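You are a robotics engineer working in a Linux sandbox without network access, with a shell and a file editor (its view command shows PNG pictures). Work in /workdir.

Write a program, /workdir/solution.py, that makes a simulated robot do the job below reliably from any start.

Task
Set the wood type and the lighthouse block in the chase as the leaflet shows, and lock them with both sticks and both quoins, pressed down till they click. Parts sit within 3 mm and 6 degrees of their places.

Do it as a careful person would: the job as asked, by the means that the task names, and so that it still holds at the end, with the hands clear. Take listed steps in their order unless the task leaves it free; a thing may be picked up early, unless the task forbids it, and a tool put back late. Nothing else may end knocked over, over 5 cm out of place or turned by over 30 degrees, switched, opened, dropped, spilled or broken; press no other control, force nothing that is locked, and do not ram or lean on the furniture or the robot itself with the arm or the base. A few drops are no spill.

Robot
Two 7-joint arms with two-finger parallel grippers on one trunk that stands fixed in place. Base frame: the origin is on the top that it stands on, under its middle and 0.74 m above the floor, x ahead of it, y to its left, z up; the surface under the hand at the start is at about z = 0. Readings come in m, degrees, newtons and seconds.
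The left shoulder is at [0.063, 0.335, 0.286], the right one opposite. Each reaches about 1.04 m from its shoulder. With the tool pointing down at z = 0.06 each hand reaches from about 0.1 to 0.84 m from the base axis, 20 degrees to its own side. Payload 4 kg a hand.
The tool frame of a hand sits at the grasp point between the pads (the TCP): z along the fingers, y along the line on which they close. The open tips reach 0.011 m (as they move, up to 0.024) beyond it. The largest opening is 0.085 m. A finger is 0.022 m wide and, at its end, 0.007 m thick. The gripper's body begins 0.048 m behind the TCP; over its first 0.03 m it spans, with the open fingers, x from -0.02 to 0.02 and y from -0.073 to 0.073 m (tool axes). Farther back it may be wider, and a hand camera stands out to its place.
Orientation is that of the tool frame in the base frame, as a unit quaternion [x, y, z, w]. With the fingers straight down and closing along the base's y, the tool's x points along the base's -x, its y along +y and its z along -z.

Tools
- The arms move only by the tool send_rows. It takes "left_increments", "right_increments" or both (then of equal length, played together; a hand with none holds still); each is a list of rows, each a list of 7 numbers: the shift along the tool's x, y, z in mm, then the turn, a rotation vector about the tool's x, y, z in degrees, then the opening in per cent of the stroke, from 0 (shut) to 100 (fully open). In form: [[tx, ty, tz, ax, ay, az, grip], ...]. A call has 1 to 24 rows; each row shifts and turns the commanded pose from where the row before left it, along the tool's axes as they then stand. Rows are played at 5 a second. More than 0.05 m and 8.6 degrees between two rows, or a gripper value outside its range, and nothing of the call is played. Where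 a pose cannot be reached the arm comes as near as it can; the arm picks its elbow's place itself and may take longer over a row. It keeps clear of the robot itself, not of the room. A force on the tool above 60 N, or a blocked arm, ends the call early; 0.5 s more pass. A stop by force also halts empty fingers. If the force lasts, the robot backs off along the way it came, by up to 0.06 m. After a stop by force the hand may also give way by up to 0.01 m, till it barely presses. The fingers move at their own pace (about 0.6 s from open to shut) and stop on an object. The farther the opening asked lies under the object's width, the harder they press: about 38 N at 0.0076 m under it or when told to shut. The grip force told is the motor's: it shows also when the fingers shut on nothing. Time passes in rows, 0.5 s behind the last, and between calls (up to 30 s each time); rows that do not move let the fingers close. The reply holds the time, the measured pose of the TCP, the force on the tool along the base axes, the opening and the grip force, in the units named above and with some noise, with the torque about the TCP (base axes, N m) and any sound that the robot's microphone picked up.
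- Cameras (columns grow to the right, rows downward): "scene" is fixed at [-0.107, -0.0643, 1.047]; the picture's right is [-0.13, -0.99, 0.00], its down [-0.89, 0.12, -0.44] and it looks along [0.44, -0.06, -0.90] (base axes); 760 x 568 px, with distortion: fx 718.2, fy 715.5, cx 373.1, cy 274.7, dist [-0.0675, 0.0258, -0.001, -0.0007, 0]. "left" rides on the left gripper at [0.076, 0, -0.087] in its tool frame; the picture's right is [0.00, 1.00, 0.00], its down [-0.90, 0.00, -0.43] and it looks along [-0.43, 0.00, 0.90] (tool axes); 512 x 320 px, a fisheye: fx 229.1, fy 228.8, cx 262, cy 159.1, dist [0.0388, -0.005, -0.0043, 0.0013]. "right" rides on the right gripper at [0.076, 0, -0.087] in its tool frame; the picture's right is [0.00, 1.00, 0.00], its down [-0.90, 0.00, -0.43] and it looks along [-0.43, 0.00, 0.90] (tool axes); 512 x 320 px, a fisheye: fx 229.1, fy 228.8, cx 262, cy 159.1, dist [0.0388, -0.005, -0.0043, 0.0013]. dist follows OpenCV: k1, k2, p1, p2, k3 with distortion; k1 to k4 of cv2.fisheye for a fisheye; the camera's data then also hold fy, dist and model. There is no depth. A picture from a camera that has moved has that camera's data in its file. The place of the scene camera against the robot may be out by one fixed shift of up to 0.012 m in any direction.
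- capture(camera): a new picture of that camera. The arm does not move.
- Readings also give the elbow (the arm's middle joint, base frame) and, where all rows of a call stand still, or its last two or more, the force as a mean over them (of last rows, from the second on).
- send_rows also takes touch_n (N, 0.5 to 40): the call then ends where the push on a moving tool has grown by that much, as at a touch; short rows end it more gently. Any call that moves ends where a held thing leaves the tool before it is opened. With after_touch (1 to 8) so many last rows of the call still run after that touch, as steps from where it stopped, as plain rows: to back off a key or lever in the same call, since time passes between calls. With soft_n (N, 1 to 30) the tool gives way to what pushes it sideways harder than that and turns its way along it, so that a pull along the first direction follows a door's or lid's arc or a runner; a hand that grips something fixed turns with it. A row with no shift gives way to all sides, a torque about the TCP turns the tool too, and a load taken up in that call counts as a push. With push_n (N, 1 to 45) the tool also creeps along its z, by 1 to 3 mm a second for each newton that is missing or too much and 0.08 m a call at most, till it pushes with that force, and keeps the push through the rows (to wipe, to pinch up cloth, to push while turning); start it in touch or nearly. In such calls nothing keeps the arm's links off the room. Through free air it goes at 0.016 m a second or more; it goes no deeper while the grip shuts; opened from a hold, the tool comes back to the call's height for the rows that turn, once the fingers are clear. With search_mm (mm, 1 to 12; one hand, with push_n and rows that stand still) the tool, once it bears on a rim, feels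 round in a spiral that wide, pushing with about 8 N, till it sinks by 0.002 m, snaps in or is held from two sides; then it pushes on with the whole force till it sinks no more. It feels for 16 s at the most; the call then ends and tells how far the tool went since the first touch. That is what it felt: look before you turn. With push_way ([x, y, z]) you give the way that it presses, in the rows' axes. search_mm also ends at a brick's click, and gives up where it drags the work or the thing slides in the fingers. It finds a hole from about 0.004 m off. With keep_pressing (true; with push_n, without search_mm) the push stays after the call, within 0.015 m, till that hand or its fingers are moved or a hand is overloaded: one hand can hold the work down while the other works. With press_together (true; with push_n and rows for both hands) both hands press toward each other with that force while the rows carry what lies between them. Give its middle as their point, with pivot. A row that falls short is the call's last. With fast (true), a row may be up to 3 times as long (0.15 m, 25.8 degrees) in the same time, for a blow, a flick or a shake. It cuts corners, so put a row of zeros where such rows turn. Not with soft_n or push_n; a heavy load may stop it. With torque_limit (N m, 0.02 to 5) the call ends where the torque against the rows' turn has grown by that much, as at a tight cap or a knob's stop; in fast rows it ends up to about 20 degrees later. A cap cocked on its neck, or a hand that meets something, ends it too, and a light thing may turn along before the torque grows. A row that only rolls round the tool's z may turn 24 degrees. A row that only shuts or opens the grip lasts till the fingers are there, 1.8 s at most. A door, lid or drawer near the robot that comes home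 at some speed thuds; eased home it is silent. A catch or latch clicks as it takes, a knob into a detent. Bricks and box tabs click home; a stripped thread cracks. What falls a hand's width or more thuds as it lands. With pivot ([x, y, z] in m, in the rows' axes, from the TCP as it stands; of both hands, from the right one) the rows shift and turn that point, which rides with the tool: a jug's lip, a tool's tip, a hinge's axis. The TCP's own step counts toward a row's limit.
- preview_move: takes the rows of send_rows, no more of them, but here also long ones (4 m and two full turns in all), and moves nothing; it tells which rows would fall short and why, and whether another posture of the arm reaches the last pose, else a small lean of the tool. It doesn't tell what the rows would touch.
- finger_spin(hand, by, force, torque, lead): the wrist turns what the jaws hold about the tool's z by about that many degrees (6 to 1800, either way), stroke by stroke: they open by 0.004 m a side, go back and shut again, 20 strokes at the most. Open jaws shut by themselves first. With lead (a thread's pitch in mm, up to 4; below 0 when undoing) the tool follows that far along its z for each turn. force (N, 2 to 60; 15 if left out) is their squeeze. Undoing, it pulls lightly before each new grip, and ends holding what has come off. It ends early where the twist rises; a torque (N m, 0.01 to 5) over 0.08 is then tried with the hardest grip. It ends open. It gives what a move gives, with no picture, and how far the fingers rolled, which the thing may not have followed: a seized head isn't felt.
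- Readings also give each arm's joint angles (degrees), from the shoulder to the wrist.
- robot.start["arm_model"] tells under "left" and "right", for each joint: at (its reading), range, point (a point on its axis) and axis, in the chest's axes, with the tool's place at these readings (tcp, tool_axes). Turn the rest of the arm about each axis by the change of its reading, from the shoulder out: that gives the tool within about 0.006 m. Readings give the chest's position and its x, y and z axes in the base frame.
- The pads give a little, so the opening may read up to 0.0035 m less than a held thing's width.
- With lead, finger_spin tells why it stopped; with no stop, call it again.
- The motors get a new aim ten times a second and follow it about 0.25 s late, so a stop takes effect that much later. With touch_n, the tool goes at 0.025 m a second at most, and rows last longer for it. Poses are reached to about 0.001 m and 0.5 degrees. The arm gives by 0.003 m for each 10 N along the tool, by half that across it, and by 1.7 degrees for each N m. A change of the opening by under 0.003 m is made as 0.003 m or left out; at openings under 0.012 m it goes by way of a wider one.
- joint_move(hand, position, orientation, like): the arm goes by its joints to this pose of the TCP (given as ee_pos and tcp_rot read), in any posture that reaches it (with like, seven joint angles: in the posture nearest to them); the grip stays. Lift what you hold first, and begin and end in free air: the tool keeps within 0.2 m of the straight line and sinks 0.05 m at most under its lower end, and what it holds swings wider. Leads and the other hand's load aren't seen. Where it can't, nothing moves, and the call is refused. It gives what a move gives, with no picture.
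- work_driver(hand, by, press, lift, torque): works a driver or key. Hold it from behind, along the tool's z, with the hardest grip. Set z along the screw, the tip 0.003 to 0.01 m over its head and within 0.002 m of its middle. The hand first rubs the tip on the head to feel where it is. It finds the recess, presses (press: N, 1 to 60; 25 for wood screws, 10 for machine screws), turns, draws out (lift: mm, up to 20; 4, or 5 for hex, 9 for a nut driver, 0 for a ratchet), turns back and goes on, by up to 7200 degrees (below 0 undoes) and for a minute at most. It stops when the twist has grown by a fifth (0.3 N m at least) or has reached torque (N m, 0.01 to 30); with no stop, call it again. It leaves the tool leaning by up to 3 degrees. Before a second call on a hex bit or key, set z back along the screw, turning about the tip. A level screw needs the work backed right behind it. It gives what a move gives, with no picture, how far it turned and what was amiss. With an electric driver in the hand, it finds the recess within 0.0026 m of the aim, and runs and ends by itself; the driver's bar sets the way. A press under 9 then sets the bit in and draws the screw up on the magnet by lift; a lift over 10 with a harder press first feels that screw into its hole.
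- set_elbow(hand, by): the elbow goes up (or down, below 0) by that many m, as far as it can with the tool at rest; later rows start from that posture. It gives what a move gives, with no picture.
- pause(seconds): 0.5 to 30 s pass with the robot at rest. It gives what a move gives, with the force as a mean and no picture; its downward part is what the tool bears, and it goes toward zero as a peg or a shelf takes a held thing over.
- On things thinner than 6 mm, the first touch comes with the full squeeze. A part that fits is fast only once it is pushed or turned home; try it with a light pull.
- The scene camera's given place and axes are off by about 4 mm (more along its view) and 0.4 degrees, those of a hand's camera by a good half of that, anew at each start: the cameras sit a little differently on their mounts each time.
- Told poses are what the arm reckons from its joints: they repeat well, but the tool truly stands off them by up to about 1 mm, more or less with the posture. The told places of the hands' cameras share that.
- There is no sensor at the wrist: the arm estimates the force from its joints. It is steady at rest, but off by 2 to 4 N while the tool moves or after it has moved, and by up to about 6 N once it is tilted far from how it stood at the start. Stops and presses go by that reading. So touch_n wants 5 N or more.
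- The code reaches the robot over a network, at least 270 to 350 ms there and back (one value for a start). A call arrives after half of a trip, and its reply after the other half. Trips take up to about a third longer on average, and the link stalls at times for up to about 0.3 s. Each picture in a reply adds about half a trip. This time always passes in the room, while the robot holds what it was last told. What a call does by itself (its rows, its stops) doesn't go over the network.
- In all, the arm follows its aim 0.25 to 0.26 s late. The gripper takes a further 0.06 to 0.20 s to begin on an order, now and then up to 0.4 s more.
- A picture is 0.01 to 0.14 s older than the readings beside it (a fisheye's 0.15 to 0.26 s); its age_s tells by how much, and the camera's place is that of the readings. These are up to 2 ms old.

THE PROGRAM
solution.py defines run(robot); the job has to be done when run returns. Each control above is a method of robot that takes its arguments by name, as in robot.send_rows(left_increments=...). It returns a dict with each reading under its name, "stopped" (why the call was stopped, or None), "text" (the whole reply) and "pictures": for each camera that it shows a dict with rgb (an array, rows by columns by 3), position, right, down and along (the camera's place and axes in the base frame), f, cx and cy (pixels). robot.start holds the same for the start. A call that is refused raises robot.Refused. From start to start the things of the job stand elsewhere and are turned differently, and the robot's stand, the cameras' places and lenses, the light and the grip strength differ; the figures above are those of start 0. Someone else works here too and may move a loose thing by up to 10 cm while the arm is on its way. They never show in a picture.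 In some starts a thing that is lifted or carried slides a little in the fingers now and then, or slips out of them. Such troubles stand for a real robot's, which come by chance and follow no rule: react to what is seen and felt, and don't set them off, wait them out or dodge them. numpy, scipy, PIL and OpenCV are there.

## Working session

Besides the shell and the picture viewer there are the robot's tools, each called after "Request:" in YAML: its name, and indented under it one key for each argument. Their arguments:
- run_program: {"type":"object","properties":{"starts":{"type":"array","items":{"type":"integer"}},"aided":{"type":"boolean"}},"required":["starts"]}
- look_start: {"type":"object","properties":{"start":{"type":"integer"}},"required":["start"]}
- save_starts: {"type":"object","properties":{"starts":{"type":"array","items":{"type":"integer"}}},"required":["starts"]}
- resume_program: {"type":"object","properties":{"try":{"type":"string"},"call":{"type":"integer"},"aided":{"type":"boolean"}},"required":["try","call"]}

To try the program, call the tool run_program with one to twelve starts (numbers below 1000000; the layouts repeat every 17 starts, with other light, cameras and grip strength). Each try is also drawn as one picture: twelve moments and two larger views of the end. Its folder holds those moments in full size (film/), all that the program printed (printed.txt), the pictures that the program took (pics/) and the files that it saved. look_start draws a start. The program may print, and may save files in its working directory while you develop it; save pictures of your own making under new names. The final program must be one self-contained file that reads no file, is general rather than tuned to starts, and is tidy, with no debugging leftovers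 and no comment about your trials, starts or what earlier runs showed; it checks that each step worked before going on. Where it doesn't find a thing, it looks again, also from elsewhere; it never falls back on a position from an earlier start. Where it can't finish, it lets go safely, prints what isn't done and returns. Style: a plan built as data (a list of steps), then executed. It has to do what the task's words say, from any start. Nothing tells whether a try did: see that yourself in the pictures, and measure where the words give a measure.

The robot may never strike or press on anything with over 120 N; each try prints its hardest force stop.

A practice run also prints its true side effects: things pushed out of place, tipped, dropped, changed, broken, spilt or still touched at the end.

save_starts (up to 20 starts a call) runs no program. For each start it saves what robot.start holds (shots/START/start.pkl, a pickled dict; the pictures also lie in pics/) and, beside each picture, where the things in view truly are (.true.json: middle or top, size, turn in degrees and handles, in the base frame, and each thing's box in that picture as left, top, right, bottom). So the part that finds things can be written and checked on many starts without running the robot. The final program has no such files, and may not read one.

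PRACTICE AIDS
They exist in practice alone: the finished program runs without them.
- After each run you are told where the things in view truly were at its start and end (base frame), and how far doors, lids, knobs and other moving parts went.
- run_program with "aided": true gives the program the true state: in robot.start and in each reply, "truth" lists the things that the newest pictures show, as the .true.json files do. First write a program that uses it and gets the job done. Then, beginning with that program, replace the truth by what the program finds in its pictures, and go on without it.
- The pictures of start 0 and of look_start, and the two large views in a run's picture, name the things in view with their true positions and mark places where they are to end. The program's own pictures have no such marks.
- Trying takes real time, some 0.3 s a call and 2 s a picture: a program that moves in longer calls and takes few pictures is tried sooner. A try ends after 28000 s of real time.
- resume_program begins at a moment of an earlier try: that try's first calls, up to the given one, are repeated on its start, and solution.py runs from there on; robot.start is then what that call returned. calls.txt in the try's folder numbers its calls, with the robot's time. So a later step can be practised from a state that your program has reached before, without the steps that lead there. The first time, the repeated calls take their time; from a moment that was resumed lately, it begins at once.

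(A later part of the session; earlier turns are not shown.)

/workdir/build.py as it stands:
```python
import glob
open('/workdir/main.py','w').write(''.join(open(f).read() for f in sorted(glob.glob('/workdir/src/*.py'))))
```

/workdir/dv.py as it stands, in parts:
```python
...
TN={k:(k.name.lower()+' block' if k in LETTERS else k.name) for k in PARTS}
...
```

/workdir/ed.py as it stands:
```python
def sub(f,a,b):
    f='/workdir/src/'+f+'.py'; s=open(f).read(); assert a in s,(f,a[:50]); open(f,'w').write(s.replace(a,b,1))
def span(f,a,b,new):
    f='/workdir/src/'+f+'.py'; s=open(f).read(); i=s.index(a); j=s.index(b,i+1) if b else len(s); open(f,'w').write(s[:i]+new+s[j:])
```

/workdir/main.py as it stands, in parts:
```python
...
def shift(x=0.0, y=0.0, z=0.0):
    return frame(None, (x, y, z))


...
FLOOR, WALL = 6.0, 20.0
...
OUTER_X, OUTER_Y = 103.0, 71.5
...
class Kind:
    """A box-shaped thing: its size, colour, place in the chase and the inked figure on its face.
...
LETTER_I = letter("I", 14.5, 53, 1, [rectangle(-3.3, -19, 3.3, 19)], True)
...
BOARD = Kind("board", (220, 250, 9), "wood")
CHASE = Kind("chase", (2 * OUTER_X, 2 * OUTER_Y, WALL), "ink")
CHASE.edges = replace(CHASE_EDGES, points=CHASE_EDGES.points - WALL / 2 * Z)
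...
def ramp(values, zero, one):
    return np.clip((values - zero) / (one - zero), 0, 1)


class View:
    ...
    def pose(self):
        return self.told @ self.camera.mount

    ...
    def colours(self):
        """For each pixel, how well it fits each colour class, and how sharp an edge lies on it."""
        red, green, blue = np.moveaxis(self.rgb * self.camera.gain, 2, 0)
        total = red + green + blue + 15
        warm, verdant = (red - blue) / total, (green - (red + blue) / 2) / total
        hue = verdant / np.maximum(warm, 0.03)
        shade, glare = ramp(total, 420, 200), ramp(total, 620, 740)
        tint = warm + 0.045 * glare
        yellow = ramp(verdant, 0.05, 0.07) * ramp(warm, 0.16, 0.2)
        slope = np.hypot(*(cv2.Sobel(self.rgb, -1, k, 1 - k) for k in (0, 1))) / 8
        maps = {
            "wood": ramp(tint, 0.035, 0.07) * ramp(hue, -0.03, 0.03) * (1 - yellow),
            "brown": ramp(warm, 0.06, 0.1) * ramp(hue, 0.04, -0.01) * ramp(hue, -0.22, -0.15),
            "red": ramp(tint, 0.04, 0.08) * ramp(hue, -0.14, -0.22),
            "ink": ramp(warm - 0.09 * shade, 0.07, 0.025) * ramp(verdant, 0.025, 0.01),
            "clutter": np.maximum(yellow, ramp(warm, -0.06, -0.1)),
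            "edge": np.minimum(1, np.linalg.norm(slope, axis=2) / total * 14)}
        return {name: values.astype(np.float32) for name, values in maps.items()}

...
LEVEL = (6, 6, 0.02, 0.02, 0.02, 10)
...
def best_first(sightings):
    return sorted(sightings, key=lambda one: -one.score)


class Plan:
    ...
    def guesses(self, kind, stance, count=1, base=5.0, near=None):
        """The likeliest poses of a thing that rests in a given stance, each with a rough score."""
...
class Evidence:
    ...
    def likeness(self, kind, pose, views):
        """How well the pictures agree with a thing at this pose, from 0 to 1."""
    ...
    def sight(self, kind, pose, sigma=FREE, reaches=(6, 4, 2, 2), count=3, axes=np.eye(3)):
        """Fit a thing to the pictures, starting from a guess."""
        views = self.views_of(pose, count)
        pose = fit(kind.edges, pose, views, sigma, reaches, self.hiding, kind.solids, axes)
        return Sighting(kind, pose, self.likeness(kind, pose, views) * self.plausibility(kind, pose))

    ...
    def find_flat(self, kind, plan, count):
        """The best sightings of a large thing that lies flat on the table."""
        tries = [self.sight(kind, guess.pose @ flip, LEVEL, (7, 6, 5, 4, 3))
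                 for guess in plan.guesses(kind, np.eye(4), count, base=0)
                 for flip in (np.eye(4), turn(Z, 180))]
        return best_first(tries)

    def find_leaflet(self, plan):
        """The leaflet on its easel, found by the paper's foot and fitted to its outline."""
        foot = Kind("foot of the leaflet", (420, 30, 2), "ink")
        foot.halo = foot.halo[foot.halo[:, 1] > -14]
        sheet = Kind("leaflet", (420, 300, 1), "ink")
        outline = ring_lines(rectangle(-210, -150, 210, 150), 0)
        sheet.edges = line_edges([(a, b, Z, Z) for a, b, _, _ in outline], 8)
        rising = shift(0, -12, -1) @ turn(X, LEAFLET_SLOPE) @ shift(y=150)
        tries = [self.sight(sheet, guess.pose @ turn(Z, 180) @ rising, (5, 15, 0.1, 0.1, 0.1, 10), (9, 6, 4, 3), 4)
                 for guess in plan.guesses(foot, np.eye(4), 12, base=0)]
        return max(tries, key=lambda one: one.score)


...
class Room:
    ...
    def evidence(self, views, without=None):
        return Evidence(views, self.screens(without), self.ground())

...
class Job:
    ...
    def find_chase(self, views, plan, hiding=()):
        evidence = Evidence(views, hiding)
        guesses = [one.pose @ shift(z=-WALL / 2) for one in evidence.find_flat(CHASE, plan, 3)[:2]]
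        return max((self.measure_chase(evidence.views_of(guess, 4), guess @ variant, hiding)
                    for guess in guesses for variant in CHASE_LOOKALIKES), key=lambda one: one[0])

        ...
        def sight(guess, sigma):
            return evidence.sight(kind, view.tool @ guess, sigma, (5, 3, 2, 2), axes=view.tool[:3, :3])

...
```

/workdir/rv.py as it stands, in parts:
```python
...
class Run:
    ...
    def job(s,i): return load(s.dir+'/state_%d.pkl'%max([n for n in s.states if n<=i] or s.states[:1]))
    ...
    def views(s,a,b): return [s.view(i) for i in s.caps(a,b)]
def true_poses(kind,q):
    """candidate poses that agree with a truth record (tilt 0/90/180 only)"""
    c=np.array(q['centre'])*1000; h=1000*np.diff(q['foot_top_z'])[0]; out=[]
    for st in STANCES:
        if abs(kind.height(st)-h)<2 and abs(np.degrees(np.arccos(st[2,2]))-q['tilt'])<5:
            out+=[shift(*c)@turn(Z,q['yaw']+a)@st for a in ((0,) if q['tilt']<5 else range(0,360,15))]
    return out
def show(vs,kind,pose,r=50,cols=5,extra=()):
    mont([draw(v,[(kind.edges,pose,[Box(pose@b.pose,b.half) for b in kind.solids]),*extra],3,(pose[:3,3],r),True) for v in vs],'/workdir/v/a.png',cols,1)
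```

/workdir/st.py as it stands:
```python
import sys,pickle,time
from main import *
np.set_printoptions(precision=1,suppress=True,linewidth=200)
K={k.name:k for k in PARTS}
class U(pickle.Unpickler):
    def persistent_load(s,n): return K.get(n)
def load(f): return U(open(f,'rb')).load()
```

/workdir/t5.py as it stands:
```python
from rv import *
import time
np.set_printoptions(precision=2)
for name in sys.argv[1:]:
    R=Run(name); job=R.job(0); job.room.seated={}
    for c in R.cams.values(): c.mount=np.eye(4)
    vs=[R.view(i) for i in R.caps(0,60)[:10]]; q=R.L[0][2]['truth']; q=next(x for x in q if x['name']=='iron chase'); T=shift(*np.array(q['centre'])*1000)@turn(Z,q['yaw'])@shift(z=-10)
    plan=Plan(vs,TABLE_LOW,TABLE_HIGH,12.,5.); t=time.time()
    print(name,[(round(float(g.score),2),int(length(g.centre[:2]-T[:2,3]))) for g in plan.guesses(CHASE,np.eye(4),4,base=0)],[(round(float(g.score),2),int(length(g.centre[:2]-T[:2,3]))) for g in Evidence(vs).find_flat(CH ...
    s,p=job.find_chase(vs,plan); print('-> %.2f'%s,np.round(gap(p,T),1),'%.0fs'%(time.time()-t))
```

```bash
cd /workdir && python - <<'E'
from ed import *
sub('c_view','''            "clutter": np.maximum(yellow''','''            "grey": ramp(np.abs(warm + 0.01), 0.07, 0.04) * ramp(verdant, 0.025, 0.01),
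            "clutter": np.maximum(yellow''')
sub('b_parts','CHASE = Kind("chase", (2 * OUTER_X, 2 * OUTER_Y, WALL), "ink")','CHASE = Kind("chase", (2 * OUTER_X, 2 * OUTER_Y, WALL), "grey")')
sub('c_w_find','(420, 30, 2), "ink")','(420, 30, 2), "grey")')
sub('c_w_find','(420, 300, 1), "ink")','(420, 300, 1), "grey")')
sub('h_job','guesses = [one.pose @ shift(z=-WALL / 2) for one in evidence.find_flat(CHASE, plan, 3)[:2]]','guesses = [one.pose @ shift(z=-WALL / 2) for one in plan.guesses(CHASE, np.eye(4), 2, base=0)]')
E
python build.py; python t5.py 014_start7 014_start5 014_start2 014_start3 014_start4 014_start6 014_start8 014_start9 013_start1; cat v/t2.txt | cut -c1-200; python - <<'E'
from rv import *
np.set_printoptions(precision=2)
R=Run('014_start5'); job=R.job(245); vs=R.views(241,262); k=LETTER_I
ev=job.room.evidence(vs)
al=best_first([ev.sight(k,p,LEVEL,count=7) for p in true_poses(k,vs[0].truth[TN[k]])]); best=al[0]; print([round(float(a.score),2) for a in al[:8]],best.pose[:3,2:].T, job.room.loose[k].pose[:3,2:].T)
for v in vs: print(v.i,'%.2f'%ev.likeness(k,best.pose,[v]),ev.detail,v.pose[:3,3].round())
show(vs,k,best.pose,60,4)
E
```

```text
014_start7 [(1.36, 12), (1.11, 237), (1.08, 288), (1.07, 254)] [(0.06, 13), (0.03, 15), (0.02, 289), (0.02, 284)] -> 0.33 [2.1 0. ] 2s
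014_start5 [(1.51, 2), (1.12, 318), (1.06, 304), (1.02, 308)] [(0.55, 3), (0.27, 2), (0.03, 306), (0.02, 320)] -> 0.53 [3.1 0.1] 2s
014_start2 [(1.32, 2), (0.85, 263), (0.83, 302), (0.79, 80)] [(0.49, 2), (0.35, 1), (0.03, 263), (0.02, 266)] -> 0.51 [2.8 0.5] 2s
014_start3 [(1.33, 1), (0.92, 262), (0.86, 290), (0.83, 256)] [(0.51, 2), (0.26, 1), (0.03, 270), (0.03, 297)] -> 0.52 [1.3 0.1] 2s
014_start4 [(1.51, 2), (1.1, 305), (1.09, 313), (1.07, 297)] [(0.53, 0), (0.3, 1), (0.04, 312), (0.04, 315)] -> 0.53 [0.2 0.1] 3s
014_start6 [(1.51, 2), (0.91, 280), (0.86, 262), (0.84, 291)] [(0.54, 3), (0.25, 3), (0.03, 291), (0.03, 292)] -> 0.57 [3.3 0. ] 2s
014_start8 [(1.35, 2), (1.11, 301), (1.11, 297), (1.02, 290)] [(0.46, 2), (0.34, 2), (0.04, 298), (0.03, 296)] -> 0.43 [2.7 0.3] 2s
014_start9 [(1.25, 12), (1.01, 292), (0.94, 274), (0.86, 326)] [(0.24, 11), (0.17, 5), (0.03, 288), (0.03, 288)] -> 0.48 [2.8 0.2] 2s
013_start1 [(1.47, 2), (0.98, 275), (0.92, 311), (0.9, 254)] [(0.56, 1), (0.31, 0), (0.04, 275), (0.03, 276)] -> 0.57 [1.9 0. ] 2s
start0 leaf 0.17 [ -0. -92.] 12s W 0.63; O 0.60; L 0.50; E 0.23 t180/90; D 0.64; I 0.43; T 0.62; lb 0.54; ls 0.59; ss 0.52; lq 0.57; sq 0.58; 
start5 leaf 0.22 [ 36. -96.] 15s W 0.46; O 0.63; L 0.63; E 0.51; D 0.59; I 0.31; T 0.54; lb 0.47; ls 0.42 d4; ss 0.40 d4; lq 0.50; sq 0.55 d4; 
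start7 leaf 0.24 [ -1. -93.] 13s W 0.59; O 0.61; L 0.53; E 0.59; D 0.50; I 0.52; T 0.23; lb 0.59; ls 0.60; ss 0.51; lq 0.70; sq 0.59; 
start18 leaf 0.23 [ -2. -93.] 10s W 0.42; O 0.60; L 0.43; E 0.48; D 0.55; I 0.44; T 0.51; lb 0.53; ls 0.56; ss 0.56; lq 0.64; sq 0.65; 
start20 leaf 0.21 [  2. -94.] 10s W 0.50; O 0.47; L 0.47; E 0.52; D 0.31; I 0.47; T 0.54; lb 0.55; ls 0.64; ss 0.44; lq 0.65; sq 0.58; 
start21 leaf 0.20 [ 35. -93.] 21s W 0.36; O 0.61; L 0.50; E 0.50; D 0.58; I 0.43; T 0.24; lb 0.65; ls 0.70; ss 0.60; lq 0.69; sq 0.69; 
start26 leaf 0.17 [-36. -94.] 11s W 0.60; O 0.59; L 0.51; E 0.35; D 0.42; I 0.47; T 0.54; lb 0.50; ls 0.56; ss 0.40; lq 0.65; sq 0.61; 
start29 leaf 0.36 [-46. -94.] 12s W 0.62; O 0.66; L 0.57; E 0.46; D 0.56; I 0.42; T 0.31; lb 0.54; ls 0.57; ss 0.44; lq 0.61; sq 0.60; 
start32 leaf 0.29 [ -3. -93.] 19s W 0.48; O 0.44; L 0.46; E 0.26; D 0.31; I 0.40; T 0.51; lb 0.53; ls 0.59; ss 0.49; lq 0.67; sq 0.48; 
start33 leaf 0.23 [ -0. -94.] 6s W 0.61; O 0.64; L 0.56; E 0.40; D 0.57; I 0.55; T 0.49; lb 0.54; ls 0.53; ss 0.49; lq 0.47; sq 0.61; 
[0.14, 0.14, 0.14, 0.14, 0.14, 0.14, 0.02, 0.02] [[ -0.96   0.28   0.  ]
 [124.8  239.53   7.  ]] [[  0.    -0.    -1.  ]
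 [129.83 239.24  11.5 ]]
242 0.36 [0.99 0.5  1.   0.88] [235. 202. 214.]
244 0.12 [0.99 0.2  1.   0.7 ] [146. 131. 210.]
246 0.27 [0.96 0.55 1.   0.59] [ 17. 142. 280.]
249 0.15 [0.99 0.35 1.   0.52] [190. 295. 302.]
254 0.12 [0.99 0.2  1.   0.69] [149. 129. 213.]
256 0.37 [0.99 0.5  1.   0.88] [231. 199. 214.]
258 0.29 [0.96 0.59 1.   0.58] [ 16. 142. 281.]
262 0.14 [0.99 0.33 1.   0.52] [190. 294. 304.]
```

View /workdir/v/a.png

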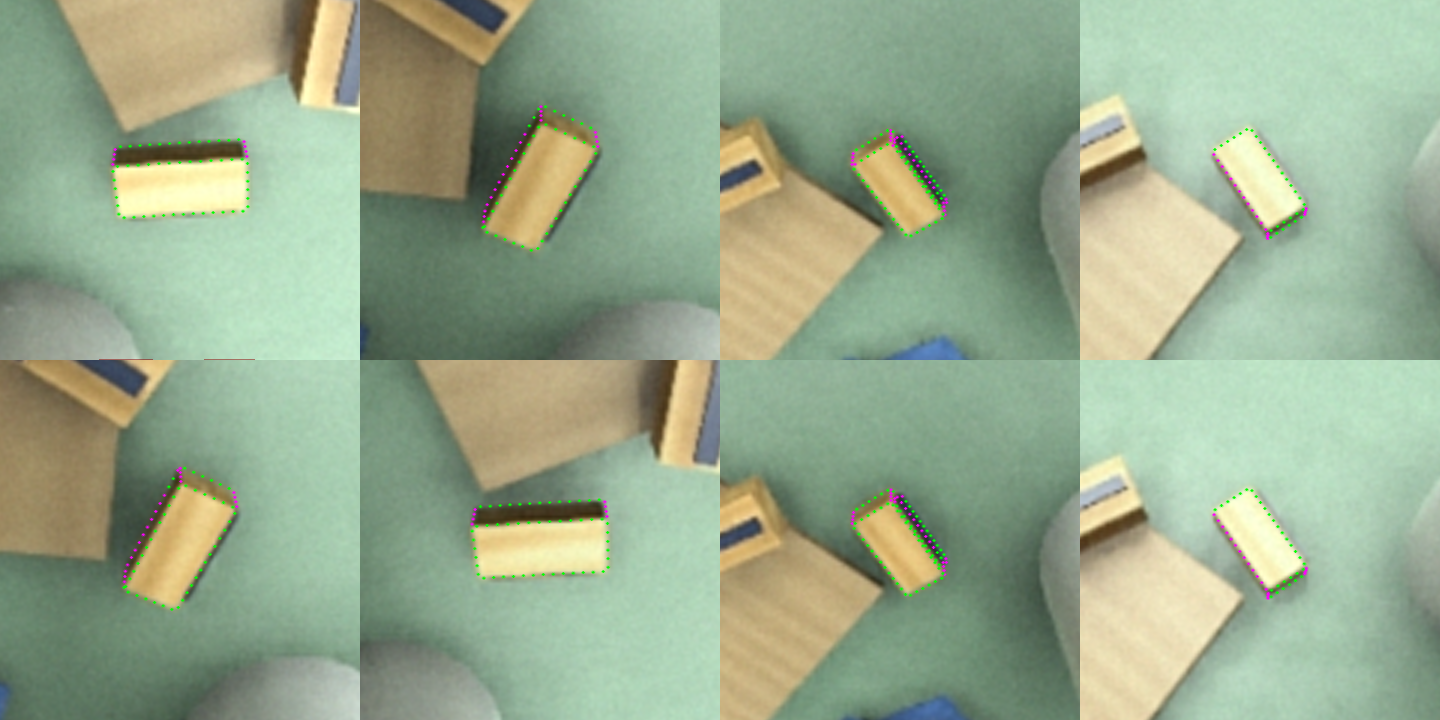

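```bash
cd /workdir && wc -l src/*.py main.py && ls
```

```text
   137 src/a_geom.py
   207 src/b_parts.py
   238 src/c_view.py
   254 src/c_w_find.py
   165 src/d_arm.py
   114 src/e_room.py
   258 src/f_plan.py
    68 src/g_steps.py
   515 src/h_job.py
  1956 main.py
  3912 total
__pycache__
build.py
cam.py
cs.py
cs2.py
cs3.py
devlib.py
devrun.py
ds.py
dv.py
ed.py
hand.py
kin.py
last.sh
lg.py
main.py
mont.py
par.sh
pic.py
pics
rec.py
rp
runs
rv.py
shots
slip.py
sm.sh
solution.py
src
st.py
start0
t1.py
t2.py
t3.py
t4.py
t5.py
t6.py
t_chase.py
tr.py
truth.py
v
```

```bash
cd /workdir && cat src/a_geom.py src/b_parts.py
```

```text
"""Set wood type and a lighthouse block in a chase and lock the forme with sticks and quoins.

Lengths are in millimetres, angles in degrees, poses are 4 x 4 matrices in the base frame.
"""
import itertools
from contextlib import contextmanager
from dataclasses import dataclass, field, replace
from functools import cache, cached_property

import cv2
import numpy as np
from scipy import fft, ndimage
from scipy.spatial.transform import Rotation


# ---------------------------------------------------------------------------------------------
# Geometry
# ---------------------------------------------------------------------------------------------

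X, Y, Z = np.eye(3)


def frame(rotation=None, origin=(0, 0, 0)):
    pose = np.eye(4)
    if rotation is not None:
        pose[:3, :3] = rotation
    pose[:3, 3] = origin
    return pose


def shift(x=0.0, y=0.0, z=0.0):
    return frame(None, (x, y, z))


def rotation_of(vector):
    """Rotation matrix of a rotation vector given in radians."""
    return cv2.Rodrigues(np.asarray(vector, float))[0]


def vector_of(rotation):
    return Rotation.from_matrix(rotation).as_rotvec()


def turn(axis, degrees):
    return frame(rotation_of(np.asarray(axis, float) * np.radians(degrees)))


def inverse(pose):
    return frame(pose[:3, :3].T, -pose[:3, :3].T @ pose[:3, 3])


def apply(pose, points):
    return np.asarray(points, float) @ pose[:3, :3].T + pose[:3, 3]


def moved(pose, offset):
    """The pose shifted along the base axes."""
    return frame(pose[:3, :3], pose[:3, 3] + offset)


def yaw_of(pose):
    return np.degrees(np.arctan2(pose[1, 0], pose[0, 0]))


def gap(a, b):
    """Distance and angle between two poses."""
    cosine = (np.trace(a[:3, :3].T @ b[:3, :3]) - 1) / 2
    return np.linalg.norm(a[:3, 3] - b[:3, 3]), np.degrees(np.arccos(np.clip(cosine, -1, 1)))


def between(a, b, share):
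    rotation = a[:3, :3] @ rotation_of(share * vector_of(a[:3, :3].T @ b[:3, :3]))
    return frame(rotation, a[:3, 3] + share * (b[:3, 3] - a[:3, 3]))


def length(vectors):
    return np.sqrt(np.einsum("...i,...i", vectors, vectors))


def largest(vectors):
    return np.maximum(np.maximum(vectors[..., 0], vectors[..., 1]), vectors[..., 2])


def unit(vectors):
    return vectors / (length(vectors)[..., None] + 1e-12)


def lean_of(pose):
    """How far a box at this pose is from resting flat on one of its faces."""
    return np.degrees(np.arccos(min(1.0, np.abs(pose[2, :3]).max())))


def levelled(pose):
    """The nearest pose in which a box rests flat."""
    axis = np.abs(pose[2, :3]).argmax()
    up = pose[:3, axis] * np.sign(pose[2, axis])
    return frame(rotation_of(unit(np.cross(up, Z)) * np.radians(lean_of(pose))) @ pose[:3, :3], pose[:3, 3])


def corners(low, high):
    return np.array(list(itertools.product(*zip(low, high))), float)


def upright_tool(yaw, pitch=0.0):
    """Tool pointing down; at yaw 0 its camera is on the -x side, and pitch raises the camera."""
    return turn(Z, yaw) @ frame(np.diag([-1.0, 1.0, -1.0])) @ turn(Y, pitch)


@dataclass
class Box:
    pose: np.ndarray
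    half: np.ndarray

    @staticmethod
    def spanning(low, high, pose=np.eye(4)):
        low, high = np.array(low, float), np.array(high, float)
        return Box(pose @ shift(*(low + high) / 2), (high - low) / 2)

    @property
    def top(self):
        return self.pose[2, 3] + np.abs(self.pose[2, :3]) @ self.half

    def distance(self, points):
        over = np.abs((points - self.pose[:3, 3]) @ self.pose[:3, :3]) - self.half
        return length(np.maximum(over, 0)) + np.minimum(largest(over), 0)

    def blocks(self, eye, points):
        """Whether the box stands between the eye and each point."""
        start = (eye - self.pose[:3, 3]) @ self.pose[:3, :3]
        way = (points - eye) @ self.pose[:3, :3] + 1e-9
        near, far = (-self.half - start) / way, (self.half - start) / way
        enter, leave = largest(np.minimum(near, far)), -largest(-np.maximum(near, far))
        return (enter < leave) & (leave > 0) & (enter < 1 - 1.0 / length(way))


class Setback(Exception):
    """Something did not go as planned; the step has to look again and start over."""


# ---------------------------------------------------------------------------------------------
# Models of the chase and the parts
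# ---------------------------------------------------------------------------------------------

@dataclass
class Edges:
    """Points along a model's edges, with the edge's direction and the normals of its two faces."""
    points: np.ndarray
    along: np.ndarray
    faces: np.ndarray
    inked: np.ndarray

    def __add__(self, other):
        return Edges(*(np.concatenate([a, b]) for a, b in zip(vars(self).values(), vars(other).values())))


def line_edges(lines, spacing, inked=False):
    """Edges from (start, end, first face normal, second face normal) tuples."""
    rows = []
    for start, end, first, second in lines:
        start, end = np.array(start, float), np.array(end, float)
        count = max(1, round(np.linalg.norm(end - start) / spacing))
        rows += [(start + (k + 0.5) / count * (end - start), unit(end - start), (first, second), inked)
                 for k in range(count)]
    return Edges(*(np.array(column) for column in zip(*rows)))


def ring_lines(ring, height, lid=Z):
    """The level edges of a prism whose outline runs with the material on its left."""
    return [((*a, height), (*b, height), lid, unit(np.array([b[1] - a[1], a[0] - b[0], 0.0])))
            for a, b in zip(ring, [*ring[1:], ring[0]])]


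def rectangle(left, bottom, right, top):
    return [(left, bottom), (right, bottom), (right, top), (left, top)]


def box_skin(box, spacing):
    """Points spread over a box's faces, clear of its edges, and their normals."""
    spans = [np.linspace(-1, 1, max(2, int(2 * half / spacing))) * max(half - 0.7 * spacing, 0)
             for half in box.half]
    points, normals = [], []
    for axis, side in itertools.product(range(3), (-1, 1)):
        face = list(itertools.product(*spans[:axis], [side * box.half[axis]], *spans[axis + 1:]))
        points += face
        normals += [side * np.eye(3)[axis]] * len(face)
    return apply(box.pose, points), np.array(normals)


def box_lines(low, high):
    ring = rectangle(*low[:2], *high[:2])
    top, foot = ring_lines(ring, high[2]), ring_lines(ring, low[2], -Z)
    return top + foot + [(foot[k][0], top[k][0], top[k - 1][3], top[k][3]) for k in range(4)]


# The chase's frame lies on the table under its middle; x runs along the lines of type, y up the forme.
FLOOR, WALL = 6.0, 20.0
LEFT, RIGHT, BOTTOM, TOP = -88.8, 76.8, -45.4, 57.5
LONG_NOTCH, LONG_NOTCH_DEPTH = (-41.35, 15.45), -59.5
SHORT_NOTCH, SHORT_NOTCH_DEPTH = (-6.9, 33.9), 91.0
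OUTER_X, OUTER_Y = 103.0, 71.5

CHASE_RING = [(LEFT, TOP), (RIGHT, TOP), (RIGHT, SHORT_NOTCH[1]), (SHORT_NOTCH_DEPTH, SHORT_NOTCH[1]),
              (SHORT_NOTCH_DEPTH, SHORT_NOTCH[0]), (RIGHT, SHORT_NOTCH[0]), (RIGHT, BOTTOM),
              (LONG_NOTCH[1], BOTTOM), (LONG_NOTCH[1], LONG_NOTCH_DEPTH),
              (LONG_NOTCH[0], LONG_NOTCH_DEPTH), (LONG_NOTCH[0], BOTTOM), (LEFT, BOTTOM)]
CHASE_EDGES = line_edges(
    ring_lines(CHASE_RING, WALL) + [(a, b, side, side) for a, b, _, side in ring_lines(CHASE_RING, FLOOR)]
    + ring_lines(rectangle(-OUTER_X, -OUTER_Y, OUTER_X, OUTER_Y), WALL), 4)
CHASE_WALLS = [Box.spanning((x0, y0, 0), (x1, y1, WALL)) for x0, y0, x1, y1 in (
    (-OUTER_X, -OUTER_Y, LEFT, OUTER_Y), (-OUTER_X, TOP, OUTER_X, OUTER_Y),
    (SHORT_NOTCH_DEPTH, -OUTER_Y, OUTER_X, OUTER_Y), (-OUTER_X, -OUTER_Y, OUTER_X, LONG_NOTCH_DEPTH),
    (RIGHT, SHORT_NOTCH[1], OUTER_X, OUTER_Y), (RIGHT, -OUTER_Y, OUTER_X, SHORT_NOTCH[0]),
    (LONG_NOTCH[1], -OUTER_Y, OUTER_X, BOTTOM), (-OUTER_X, -OUTER_Y, LONG_NOTCH[0], BOTTOM))]


def arc(x, y, across, along, start, end):
    """Points on a slightly squared ellipse, as the bowls of the letters are cut."""
    angles = np.radians(np.linspace(start, end, 1 + int(abs(end - start) / 15)))
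    rays = np.c_[np.cos(angles), np.sin(angles)]
    return [tuple(point) for point in np.sign(rays) * np.abs(rays) ** 0.72 * (across, along) + (x, y)]


def mirrored(half):
    """A whole outline from its right half, given from the bottom up."""
    return [*half, *((-x, y) for x, y in reversed(half) if x)]


@dataclass(eq=False)
class Kind:
    """A box-shaped thing: its size, colour, place in the chase and the inked figure on its face.

    The figure stands out by relief; plain is the part of the face that bears no finer lines.
    A wedge is thinner at its foot by twice the taper.
    """
    name: str
    size: tuple
    colour: str
    place: np.ndarray = None
    figure: list = field(default_factory=list)
    relief: float = 0.0
    two_way: bool = False
    plain: tuple = (-99, -99, 99, 99)
    taper: float = 0.0

    def __post_init__(self):
        self.size = np.array(self.size, float)
        self.half = self.size / 2
        self.corners = corners(-self.half, self.half)
        self.grain = max(1.0, np.sqrt(self.size[0] * self.size[1]) / 55)
        shoulder = self.half - self.relief * Z
        self.body = Box.spanning(-self.half, shoulder)
        self.solids = [self.body]
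        self.edges = line_edges(box_lines(-self.half, shoulder), 3.5 * self.grain)
        self.skin, self.normals = box_skin(self.body, 2.5 * self.grain)
        points, normals = box_skin(self.body, 4 * self.grain)
        self.halo = points + 4.5 * self.grain * normals
        self.halo_sides = (normals @ np.r_[np.eye(3), -np.eye(3)].T > 0.5).astype(float)
        self.inked = np.zeros(len(self.skin), bool)
        if self.figure:
            self.cut_figure()
        if self.taper:
            self.cut_wedge()
        self.has_face = bool(self.figure or self.taper)
        axes = (X, Y, Z) if not self.has_face else (Z,) if self.two_way else ()
        self.symmetries = [np.eye(4), *(turn(axis, 180) for axis in axes)]

    def cut_figure(self):
        top, face = self.half[2], self.normals[:, 2] > 0.5
        depth = np.array([[cv2.pointPolygonTest(np.float32(ring), tuple(point[:2]), True)
                           for ring in self.figure] for point in self.skin])
        self.inked = face & ((depth > 0).sum(axis=1) % 2 == 1)
        self.skin[face, 2] = top
        within = ((self.skin[:, :2] > self.plain[:2]) & (self.skin[:, :2] < self.plain[2:])).all(axis=1)
        plain = ~face | within & (np.abs(depth).min(axis=1) > 1.2)
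        outline = [line for ring in self.figure for line in ring_lines(ring, top)]
        self.edges += line_edges(
            [(a, b, Z, unit(0.13 * Z - side)) for a, b, _, side in outline]
            + [(a - self.relief * Z, b - self.relief * Z, Z, unit(0.13 * Z + side))
               for a, b, _, side in outline], 3 * self.grain, inked=True)
        walls = line_edges(outline, 2.5)
        count = len(walls.points) if self.relief else 0
        self.skin = np.r_[self.skin[plain], walls.points[:count] - 0.4 * self.relief * Z]
        self.normals = np.r_[self.normals[plain], walls.faces[:count, 1]]
        self.inked = np.r_[self.inked[plain], np.ones(count, bool)]

    def cut_wedge(self):
        for points in (self.edges.points, self.skin, self.halo):
            points[:, 1] *= 1 - self.taper / self.half[1] * (self.half[2] - points[:, 2]) / self.size[2]
        for normals in (self.edges.faces, self.normals):
            normals[..., 2] -= np.abs(normals[..., 1]) * self.taper / self.size[2]
        self.solids = [Box(np.eye(4), self.half - self.taper * Y)]

    def box(self, pose):
        return Box(pose, self.half)

    def height(self, pose):
        return np.abs(pose[2, :3]) @ self.size

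    @cached_property
    def stances(self):
        """The ways in which it can rest that look different, face up first."""
        found = []
        for stance in (np.eye(4), turn(X, 90), turn(Y, 90), turn(Y, -90), turn(X, -90), turn(X, 180)):
            if not any((other @ flip)[2, :3] @ stance[2, :3] > 0.9
                       for other in found for flip in self.symmetries):
                found.append(stance)
        return found


def letter(name, width, left, row, figure, two_way=False):
    place = shift(LEFT + left + width / 2, TOP - 22.2 - 44.1 * row, FLOOR + 11.5)
    return Kind("letter " + name, (width, 44, 23), "wood", place, figure, 3.0, two_way)


LETTER_W = letter("W", 41, 0, 0, [mirrored(
    [(0, 3.5), (5.5, -19), (11.2, -19), (18.2, 19), (12.2, 19), (7.9, -5.4), (3, 19)])])
LETTER_O = letter("O", 30, 41, 0, [arc(0, 0, 13, 19.2, 0, 345), arc(0, 0, 6.3, 12.5, 345, 0)], True)
LETTER_L = letter("L", 23, 71, 0, [[(-9.6, -19), (9.3, -19), (9.3, 19), (2.7, 19), (2.7, -12.4), (-9.6, -12.4)]])
LETTER_E = letter("E", 25, 0, 1, [[
    (-10.2, -19), (10, -19), (10, 19), (-10.2, 19), (-10.2, 12.4), (3.3, 12.4), (3.3, 3.2), (-7, 3.2),
    (-7, -3.2), (3.3, -3.2), (3.3, -12.4), (-10.2, -12.4)]])
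LETTER_D = letter("D", 28, 25, 1, [[(11.9, -19), (11.9, 19), *arc(3, 0, 15, 19, 90, 270)],
                                   [(5.4, 12.4), (5.4, -12.4), *arc(3, 0, 8.4, 12.4, 270, 90)]])
LETTER_I = letter("I", 14.5, 53, 1, [rectangle(-3.3, -19, 3.3, 19)], True)
LETTER_T = letter("T", 26.5, 67.5, 1, [mirrored([(3.3, -19), (3.3, 12.4), (11, 12.4), (11, 19)])])
LIGHTHOUSE = Kind("lighthouse block", (56, 88, 23), "wood", shift(LEFT + 122.4, TOP - 44.2, FLOOR + 11.5), [
    mirrored([(20.8, -26.2), (12.3, -18), (8.7, -17.8), (7.8, -8.5)]), mirrored([(6.9, -2.4), (6.1, 6.5)]),
    mirrored([(5.2, 12.3), (4.5, 21), (7.3, 21), (7.3, 23)]), mirrored([(6.6, 30.5), (0, 36.5)]),
    [(-23.2, 22), (-9, 27.1), (-23.2, 32)], [(23.2, 32), (9, 27.1), (23.2, 22)]],
    plain=(-23, -26, 23, 39))
LONG_STICK = Kind("long stick", (165, 14, 19), "brown", shift((LEFT + RIGHT) / 2, BOTTOM + 7.1, FLOOR + 9.5))
SHORT_STICK = Kind("short stick", (88, 14, 19), "brown", shift(RIGHT - 7.1, TOP - 44.3, FLOOR + 9.5) @ turn(Z, 90))
LONG_QUOIN = Kind("long quoin", (56, 14, 22), "red", shift(np.mean(LONG_NOTCH), BOTTOM - 7, FLOOR + 11),
                  two_way=True, taper=2.0)
SHORT_QUOIN = Kind("short quoin", (40, 14, 22), "red", shift(RIGHT + 7, np.mean(SHORT_NOTCH), FLOOR + 11) @ turn(Z, 90),
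                   two_way=True, taper=2.0)
LETTERS = [LETTER_W, LETTER_O, LETTER_L, LETTER_E, LETTER_D, LETTER_I, LETTER_T]
PARTS = [*LETTERS, LIGHTHOUSE, LONG_STICK, SHORT_STICK, LONG_QUOIN, SHORT_QUOIN]

BOARD = Kind("board", (220, 250, 9), "wood")
CHASE = Kind("chase", (2 * OUTER_X, 2 * OUTER_Y, WALL), "grey")
CHASE.edges = replace(CHASE_EDGES, points=CHASE_EDGES.points - WALL / 2 * Z)
CHASE_LOOKALIKES = [shift(x, y) @ turn(Z, yaw) for x in (-12, 0, 12) for y in (-12, 0, 12) for yaw in (0, 180)]
CHASE.solids = [Box(shift(z=-WALL / 2) @ wall.pose, wall.half) for wall in CHASE_WALLS]
```

```bash
cd /workdir && cat src/c_view.py
```

```text
# ---------------------------------------------------------------------------------------------
# Pictures and model fitting
# ---------------------------------------------------------------------------------------------

TABLE_COLOUR = np.array([0.85, 1.0, 0.85])


def ramp(values, zero, one):
    return np.clip((values - zero) / (one - zero), 0, 1)


class View:
    """A picture of a hand camera, with the camera's pose and the part hidden by the gripper."""

    def __init__(self, picture, camera):
        self.camera = camera
        self.told = told_pose(picture)
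        self.focal = np.array([picture["f"], picture["fy"]])
        self.centre = np.array([picture["cx"], picture["cy"]])
        self.bend = np.array(picture["dist"])
        self.rgb = cv2.GaussianBlur(picture["rgb"].astype(np.float32), (0, 0), 0.6)
        self.free = np.ones(self.rgb.shape[:2], np.uint8)

    @property
    def pose(self):
        return self.told @ self.camera.mount

    @property
    def tool(self):
        return self.told @ inverse(self.camera.rig)

    def project(self, points):
        pose = self.pose
        local = (points - pose[:3, 3]) @ pose[:3, :3]
        off_axis = np.hypot(local[..., 0], local[..., 1]) + 1e-9
        angle = np.minimum(np.arctan2(off_axis, local[..., 2]), 1.6)
        square, k = angle ** 2, self.bend
        radius = angle * (1 + square * (k[0] + square * (k[1] + square * (k[2] + square * k[3]))))
        return local[..., :2] * (radius / off_axis)[..., None] * self.focal + self.centre

    @cached_property
    def colours(self):
        """For each pixel, how well it fits each colour class, and how sharp an edge lies on it."""
        red, green, blue = np.moveaxis(self.rgb * self.camera.gain, 2, 0)
        total = red + green + blue + 15
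        warm, verdant = (red - blue) / total, (green - (red + blue) / 2) / total
        hue = verdant / np.maximum(warm, 0.03)
        shade, glare = ramp(total, 420, 200), ramp(total, 620, 740)
        tint = warm + 0.045 * glare
        yellow = ramp(verdant, 0.05, 0.07) * ramp(warm, 0.16, 0.2)
        slope = np.hypot(*(cv2.Sobel(self.rgb, -1, k, 1 - k) for k in (0, 1))) / 8
        maps = {
            "wood": ramp(tint, 0.035, 0.07) * ramp(hue, -0.03, 0.03) * (1 - yellow),
            "brown": ramp(warm, 0.06, 0.1) * ramp(hue, 0.04, -0.01) * ramp(hue, -0.22, -0.15),
            "red": ramp(tint, 0.04, 0.08) * ramp(hue, -0.14, -0.22),
            "ink": ramp(warm - 0.09 * shade, 0.07, 0.025) * ramp(verdant, 0.025, 0.01),
            "grey": ramp(np.abs(warm + 0.01), 0.07, 0.04) * ramp(verdant, 0.025, 0.01),
            "clutter": np.maximum(yellow, ramp(warm, -0.06, -0.1)),
            "edge": np.minimum(1, np.linalg.norm(slope, axis=2) / total * 14)}
        return {name: values.astype(np.float32) for name, values in maps.items()}

    def hide_gripper(self, opening):
        rows, columns = np.indices(self.free.shape)
        self.free[:] = np.hypot(columns - self.centre[0], rows - self.centre[1]) < 258
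        half, tip = opening / 2, tip_reach(opening)
        solids = [corners((-38, -40, -90), (38, 40, -72)), corners((-18, -24, -75), (18, 24, -50))]
        for side in (-1, 1):
            knuckle = np.r_[corners((-17, half - 1, tip - 55), (17, half + 33, tip - 39)),
                            corners((-21, 4, -85), (21, 70, -72))]
            solids += [solid * (1, side, 1) for solid in (
                corners((-11, half, tip - 40), (11, half + 7, tip)),
                corners((-8, half, tip - 42), (8, half + 13, tip - 6)), knuckle)]
        covered = np.zeros_like(self.free)
        for solid in solids:
            outline = self.project(apply(self.tool, solid)).round().astype(np.int32)
            cv2.fillConvexPoly(covered, cv2.convexHull(outline), 1)
        self.free[cv2.dilate(covered, np.ones((5, 5), np.uint8)) > 0] = 0
        self.free[[0, -1]] = self.free[:, [0, -1]] = 0

    def sample(self, image, pixels):
        count = pixels.size // 2
        table = np.zeros((count // 128 + 1, 128, 2), np.float32)
        table.reshape(-1, 2)[:count] = pixels.reshape(-1, 2)
        values = cv2.remap(image, table, None, cv2.INTER_LINEAR).reshape(-1, *image.shape[2:])
        return values[:count].reshape(pixels.shape[:-1] + image.shape[2:])

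    def sees(self, points, boxes=()):
        """Which points are in the picture and neither behind the gripper nor behind a box."""
        seen = self.sample(self.free, self.project(points)) > 0
        for box in boxes:
            seen &= ~box.blocks(self.pose[:3, 3], points)
        return seen


def told_pose(picture):
    left, _, right = np.linalg.svd(np.array([picture[key] for key in ("right", "down", "along")]).T)
    return frame(left @ right, np.array(picture["position"]) * 1000)


class Camera:
    """How a hand camera sits on its tool: as told (rig) and the correction found for it (mount)."""

    def __init__(self, tool, picture):
        self.rig = inverse(tool) @ told_pose(picture)
        self.mount = np.eye(4)
        self.gain = np.ones(3)
        self.readings = 1

    def balance(self, views):
        """Take the colour cast out, going by the green table."""
        pixels = np.concatenate([view.rgb[view.free > 0][::7] for view in views]) + 1
        red, _, blue = (pixels / pixels[:, 1:2]).T
        table = (red + blue < 1.82) & (np.abs(red - blue) < 0.28) & (pixels[:, 1] > 50)
        self.gain = TABLE_COLOUR / (np.median(red[table]), 1, np.median(blue[table]))

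    def refine_rig(self, tool, picture):
        self.readings += 1
        self.rig = between(self.rig, inverse(tool) @ told_pose(picture), 1 / self.readings)


@dataclass
class Matches:
    """Model points, how a shift of each moves it across its edge in the picture, and the misfit."""
    points: np.ndarray
    slopes: np.ndarray
    misfit: np.ndarray
    weight: np.ndarray
    index: np.ndarray


def match(edges, pose, view, reach, boxes=()):
    """Search across each visible model edge for the colour step that belongs to it."""
    points = apply(pose, edges.points)
    sight = unit(view.pose[:3, 3] - points)
    facing = np.einsum("nkj,nj->nk", edges.faces @ pose[:3, :3].T, sight)
    index = np.nonzero(np.where(edges.inked, facing.min(axis=1), facing.max(axis=1)) > 0.12)[0]
    index = index[view.sees(points[index], boxes)]
    points, facing, inked = points[index], facing[index], edges.inked[index]
    pixels = view.project(points)
    steps = view.project(points[:, None] + 0.1 * np.eye(3)) * 10 - pixels[:, None] * 10
    tangent = np.einsum("nj,njk->nk", edges.along[index] @ pose[:3, :3].T, steps)
    scale, tangent = length(tangent), unit(tangent)
    normal = tangent[:, ::-1] * (-1, 1)
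    offsets = np.arange(-reach - 1.5, reach + 1.6, 0.5)
    grid = (pixels[:, None, None] + offsets[:, None, None] * normal[:, None, None]
            + np.array([-0.8, 0.8])[:, None] * tangent[:, None, None])
    samples = view.sample(view.rgb, grid)
    profile = (samples[:, :, 0] + samples[:, :, 1]) / 2
    open_view = view.sample(view.free, grid[:, :, 0]) > 0
    rise, grey = profile[:, 3:] - profile[:, :-3], profile @ np.full(3, 1 / 3, np.float32)
    variance = length(rise) ** 2 / 3 - (grey[:, 3:] - grey[:, :-3]) ** 2
    strength = np.sqrt(np.abs(length(rise) ** 2 / 3 + 4 * variance)) / (grey.mean(axis=1)[:, None] + 25)
    warmth = (profile[..., 0] - profile[..., 2]) / (3 * grey + 30)
    warming = warmth[:, 3:] - warmth[:, :-3]
    strength *= np.where(inked[:, None], np.clip(warming / 0.03, 0, 1), 1)
    strength *= open_view[:, 3:] & open_view[:, :-3]
    places = (offsets[3:] + offsets[:-3]) / 2
    before, middle, after = strength[:, :-2], strength[:, 1:-1], strength[:, 2:]
    peaks = (middle >= before) & (middle > after)
    merit = peaks * middle / (middle + 0.1) * np.exp(-0.5 * (places[1:-1] / (0.8 * reach)) ** 2)
    best = np.arange(len(index)), merit.argmax(axis=1)
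    curve = np.minimum(before[best] - 2 * middle[best] + after[best], -1e-6)
    misfit = places[1:-1][best[1]] + np.clip(0.25 * (before[best] - after[best]) / curve, -0.3, 0.3)
    weight = peaks[best] * middle[best] ** 2 / (middle[best] ** 2 + 0.06 ** 2)
    grazing = (facing.min(axis=1) > 0) & (facing.min(axis=1) < 0.15) & ~inked
    weight *= np.where(grazing, 0.3, 1) * np.clip(scale / 1.2, 0.1, 1)
    return Matches(points, np.einsum("njk,nk->nj", steps, normal), misfit, weight, index)


def twist_rows(found, about):
    """How the misfits change with a shift and a turn (in degrees) in the axes of a frame."""
    slopes = found.slopes @ about[:3, :3]
    arms = (found.points - about[:3, 3]) @ about[:3, :3]
    return np.c_[slopes, np.radians(np.cross(arms, slopes))]


def twisted(twist):
    return frame(rotation_of(np.radians(twist[3:])), twist[:3])


def robust_solve(rows, misfit, weight, sigma, drift, scale):
    """Least squares that discounts outliers and holds the total change (drift) near zero."""
    change = np.zeros(rows.shape[1])
    stiffness = 1 / np.square(sigma)
    for _ in range(3):
        trust = weight / (1 + ((misfit - rows @ change) / scale) ** 2) ** 2 / scale ** 2
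        change = np.linalg.solve(rows.T @ (rows * trust[:, None]) + np.diag(stiffness),
                                 rows.T @ (trust * misfit) - stiffness * drift)
    return change


FREE = (6, 6, 3, 6, 6, 10)
LEVEL = (6, 6, 0.02, 0.02, 0.02, 10)


def fit(edges, pose, views, sigma=FREE, reaches=(5, 4, 3, 2, 2), boxes=(), solids=(), axes=np.eye(3)):
    """Move a model till its edges lie on those in the pictures; sigma says how far it may go."""
    drift = np.zeros(6)
    for reach in reaches:
        about = frame(axes, pose[:3, 3])
        hiding = [*boxes, *(Box(pose @ solid.pose, solid.half) for solid in solids)]
        found = [match(edges, pose, view, reach, hiding) for view in views]
        change = robust_solve(np.concatenate([twist_rows(one, about) for one in found]),
                              np.concatenate([one.misfit for one in found]),
                              np.concatenate([one.weight for one in found]),
                              sigma, drift, 0.6 * reach)
        drift += change
        pose = about @ twisted(change) @ inverse(about) @ pose
    return pose


def edge_support(edges, pose, views, boxes=()):
    """The share of the visible model edges that the pictures show, and how many were visible."""
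    found = [match(edges, pose, view, 2, boxes) for view in views]
    support = np.concatenate([np.minimum(1, one.weight * 1.5) / (1 + (one.misfit / 0.9) ** 4)
                              for one in found])
    return support.sum() / (len(support) + 1), len(support)


def calibrate(camera, edges, pose, views, solids):
    """Find the camera's true seat together with the level pose of a model seen from all sides."""
    sigma = np.array([8, 8, 1.0, 0.05, 0.05, 10, 3, 3, 3, 0.5, 0.5, 0.5])
    drift = np.zeros(12)
    for reach in (7, 6, 5, 4, 3, 2, 2, 2):
        about = frame(None, pose[:3, 3])
        hiding = [Box(pose @ solid.pose, solid.half) for solid in solids]
        found = [match(edges, pose, view, reach, hiding) for view in views]
        rows = [np.c_[twist_rows(one, about), -twist_rows(one, view.pose)]
                for one, view in zip(found, views)]
        change = robust_solve(np.concatenate(rows), np.concatenate([one.misfit for one in found]),
                              np.concatenate([one.weight for one in found]) / 20,
                              sigma, drift, 0.6 * reach)
        drift += change
        pose = about @ twisted(change[:6]) @ inverse(about) @ pose
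        camera.mount = camera.mount @ twisted(change[6:])
    return pose
```

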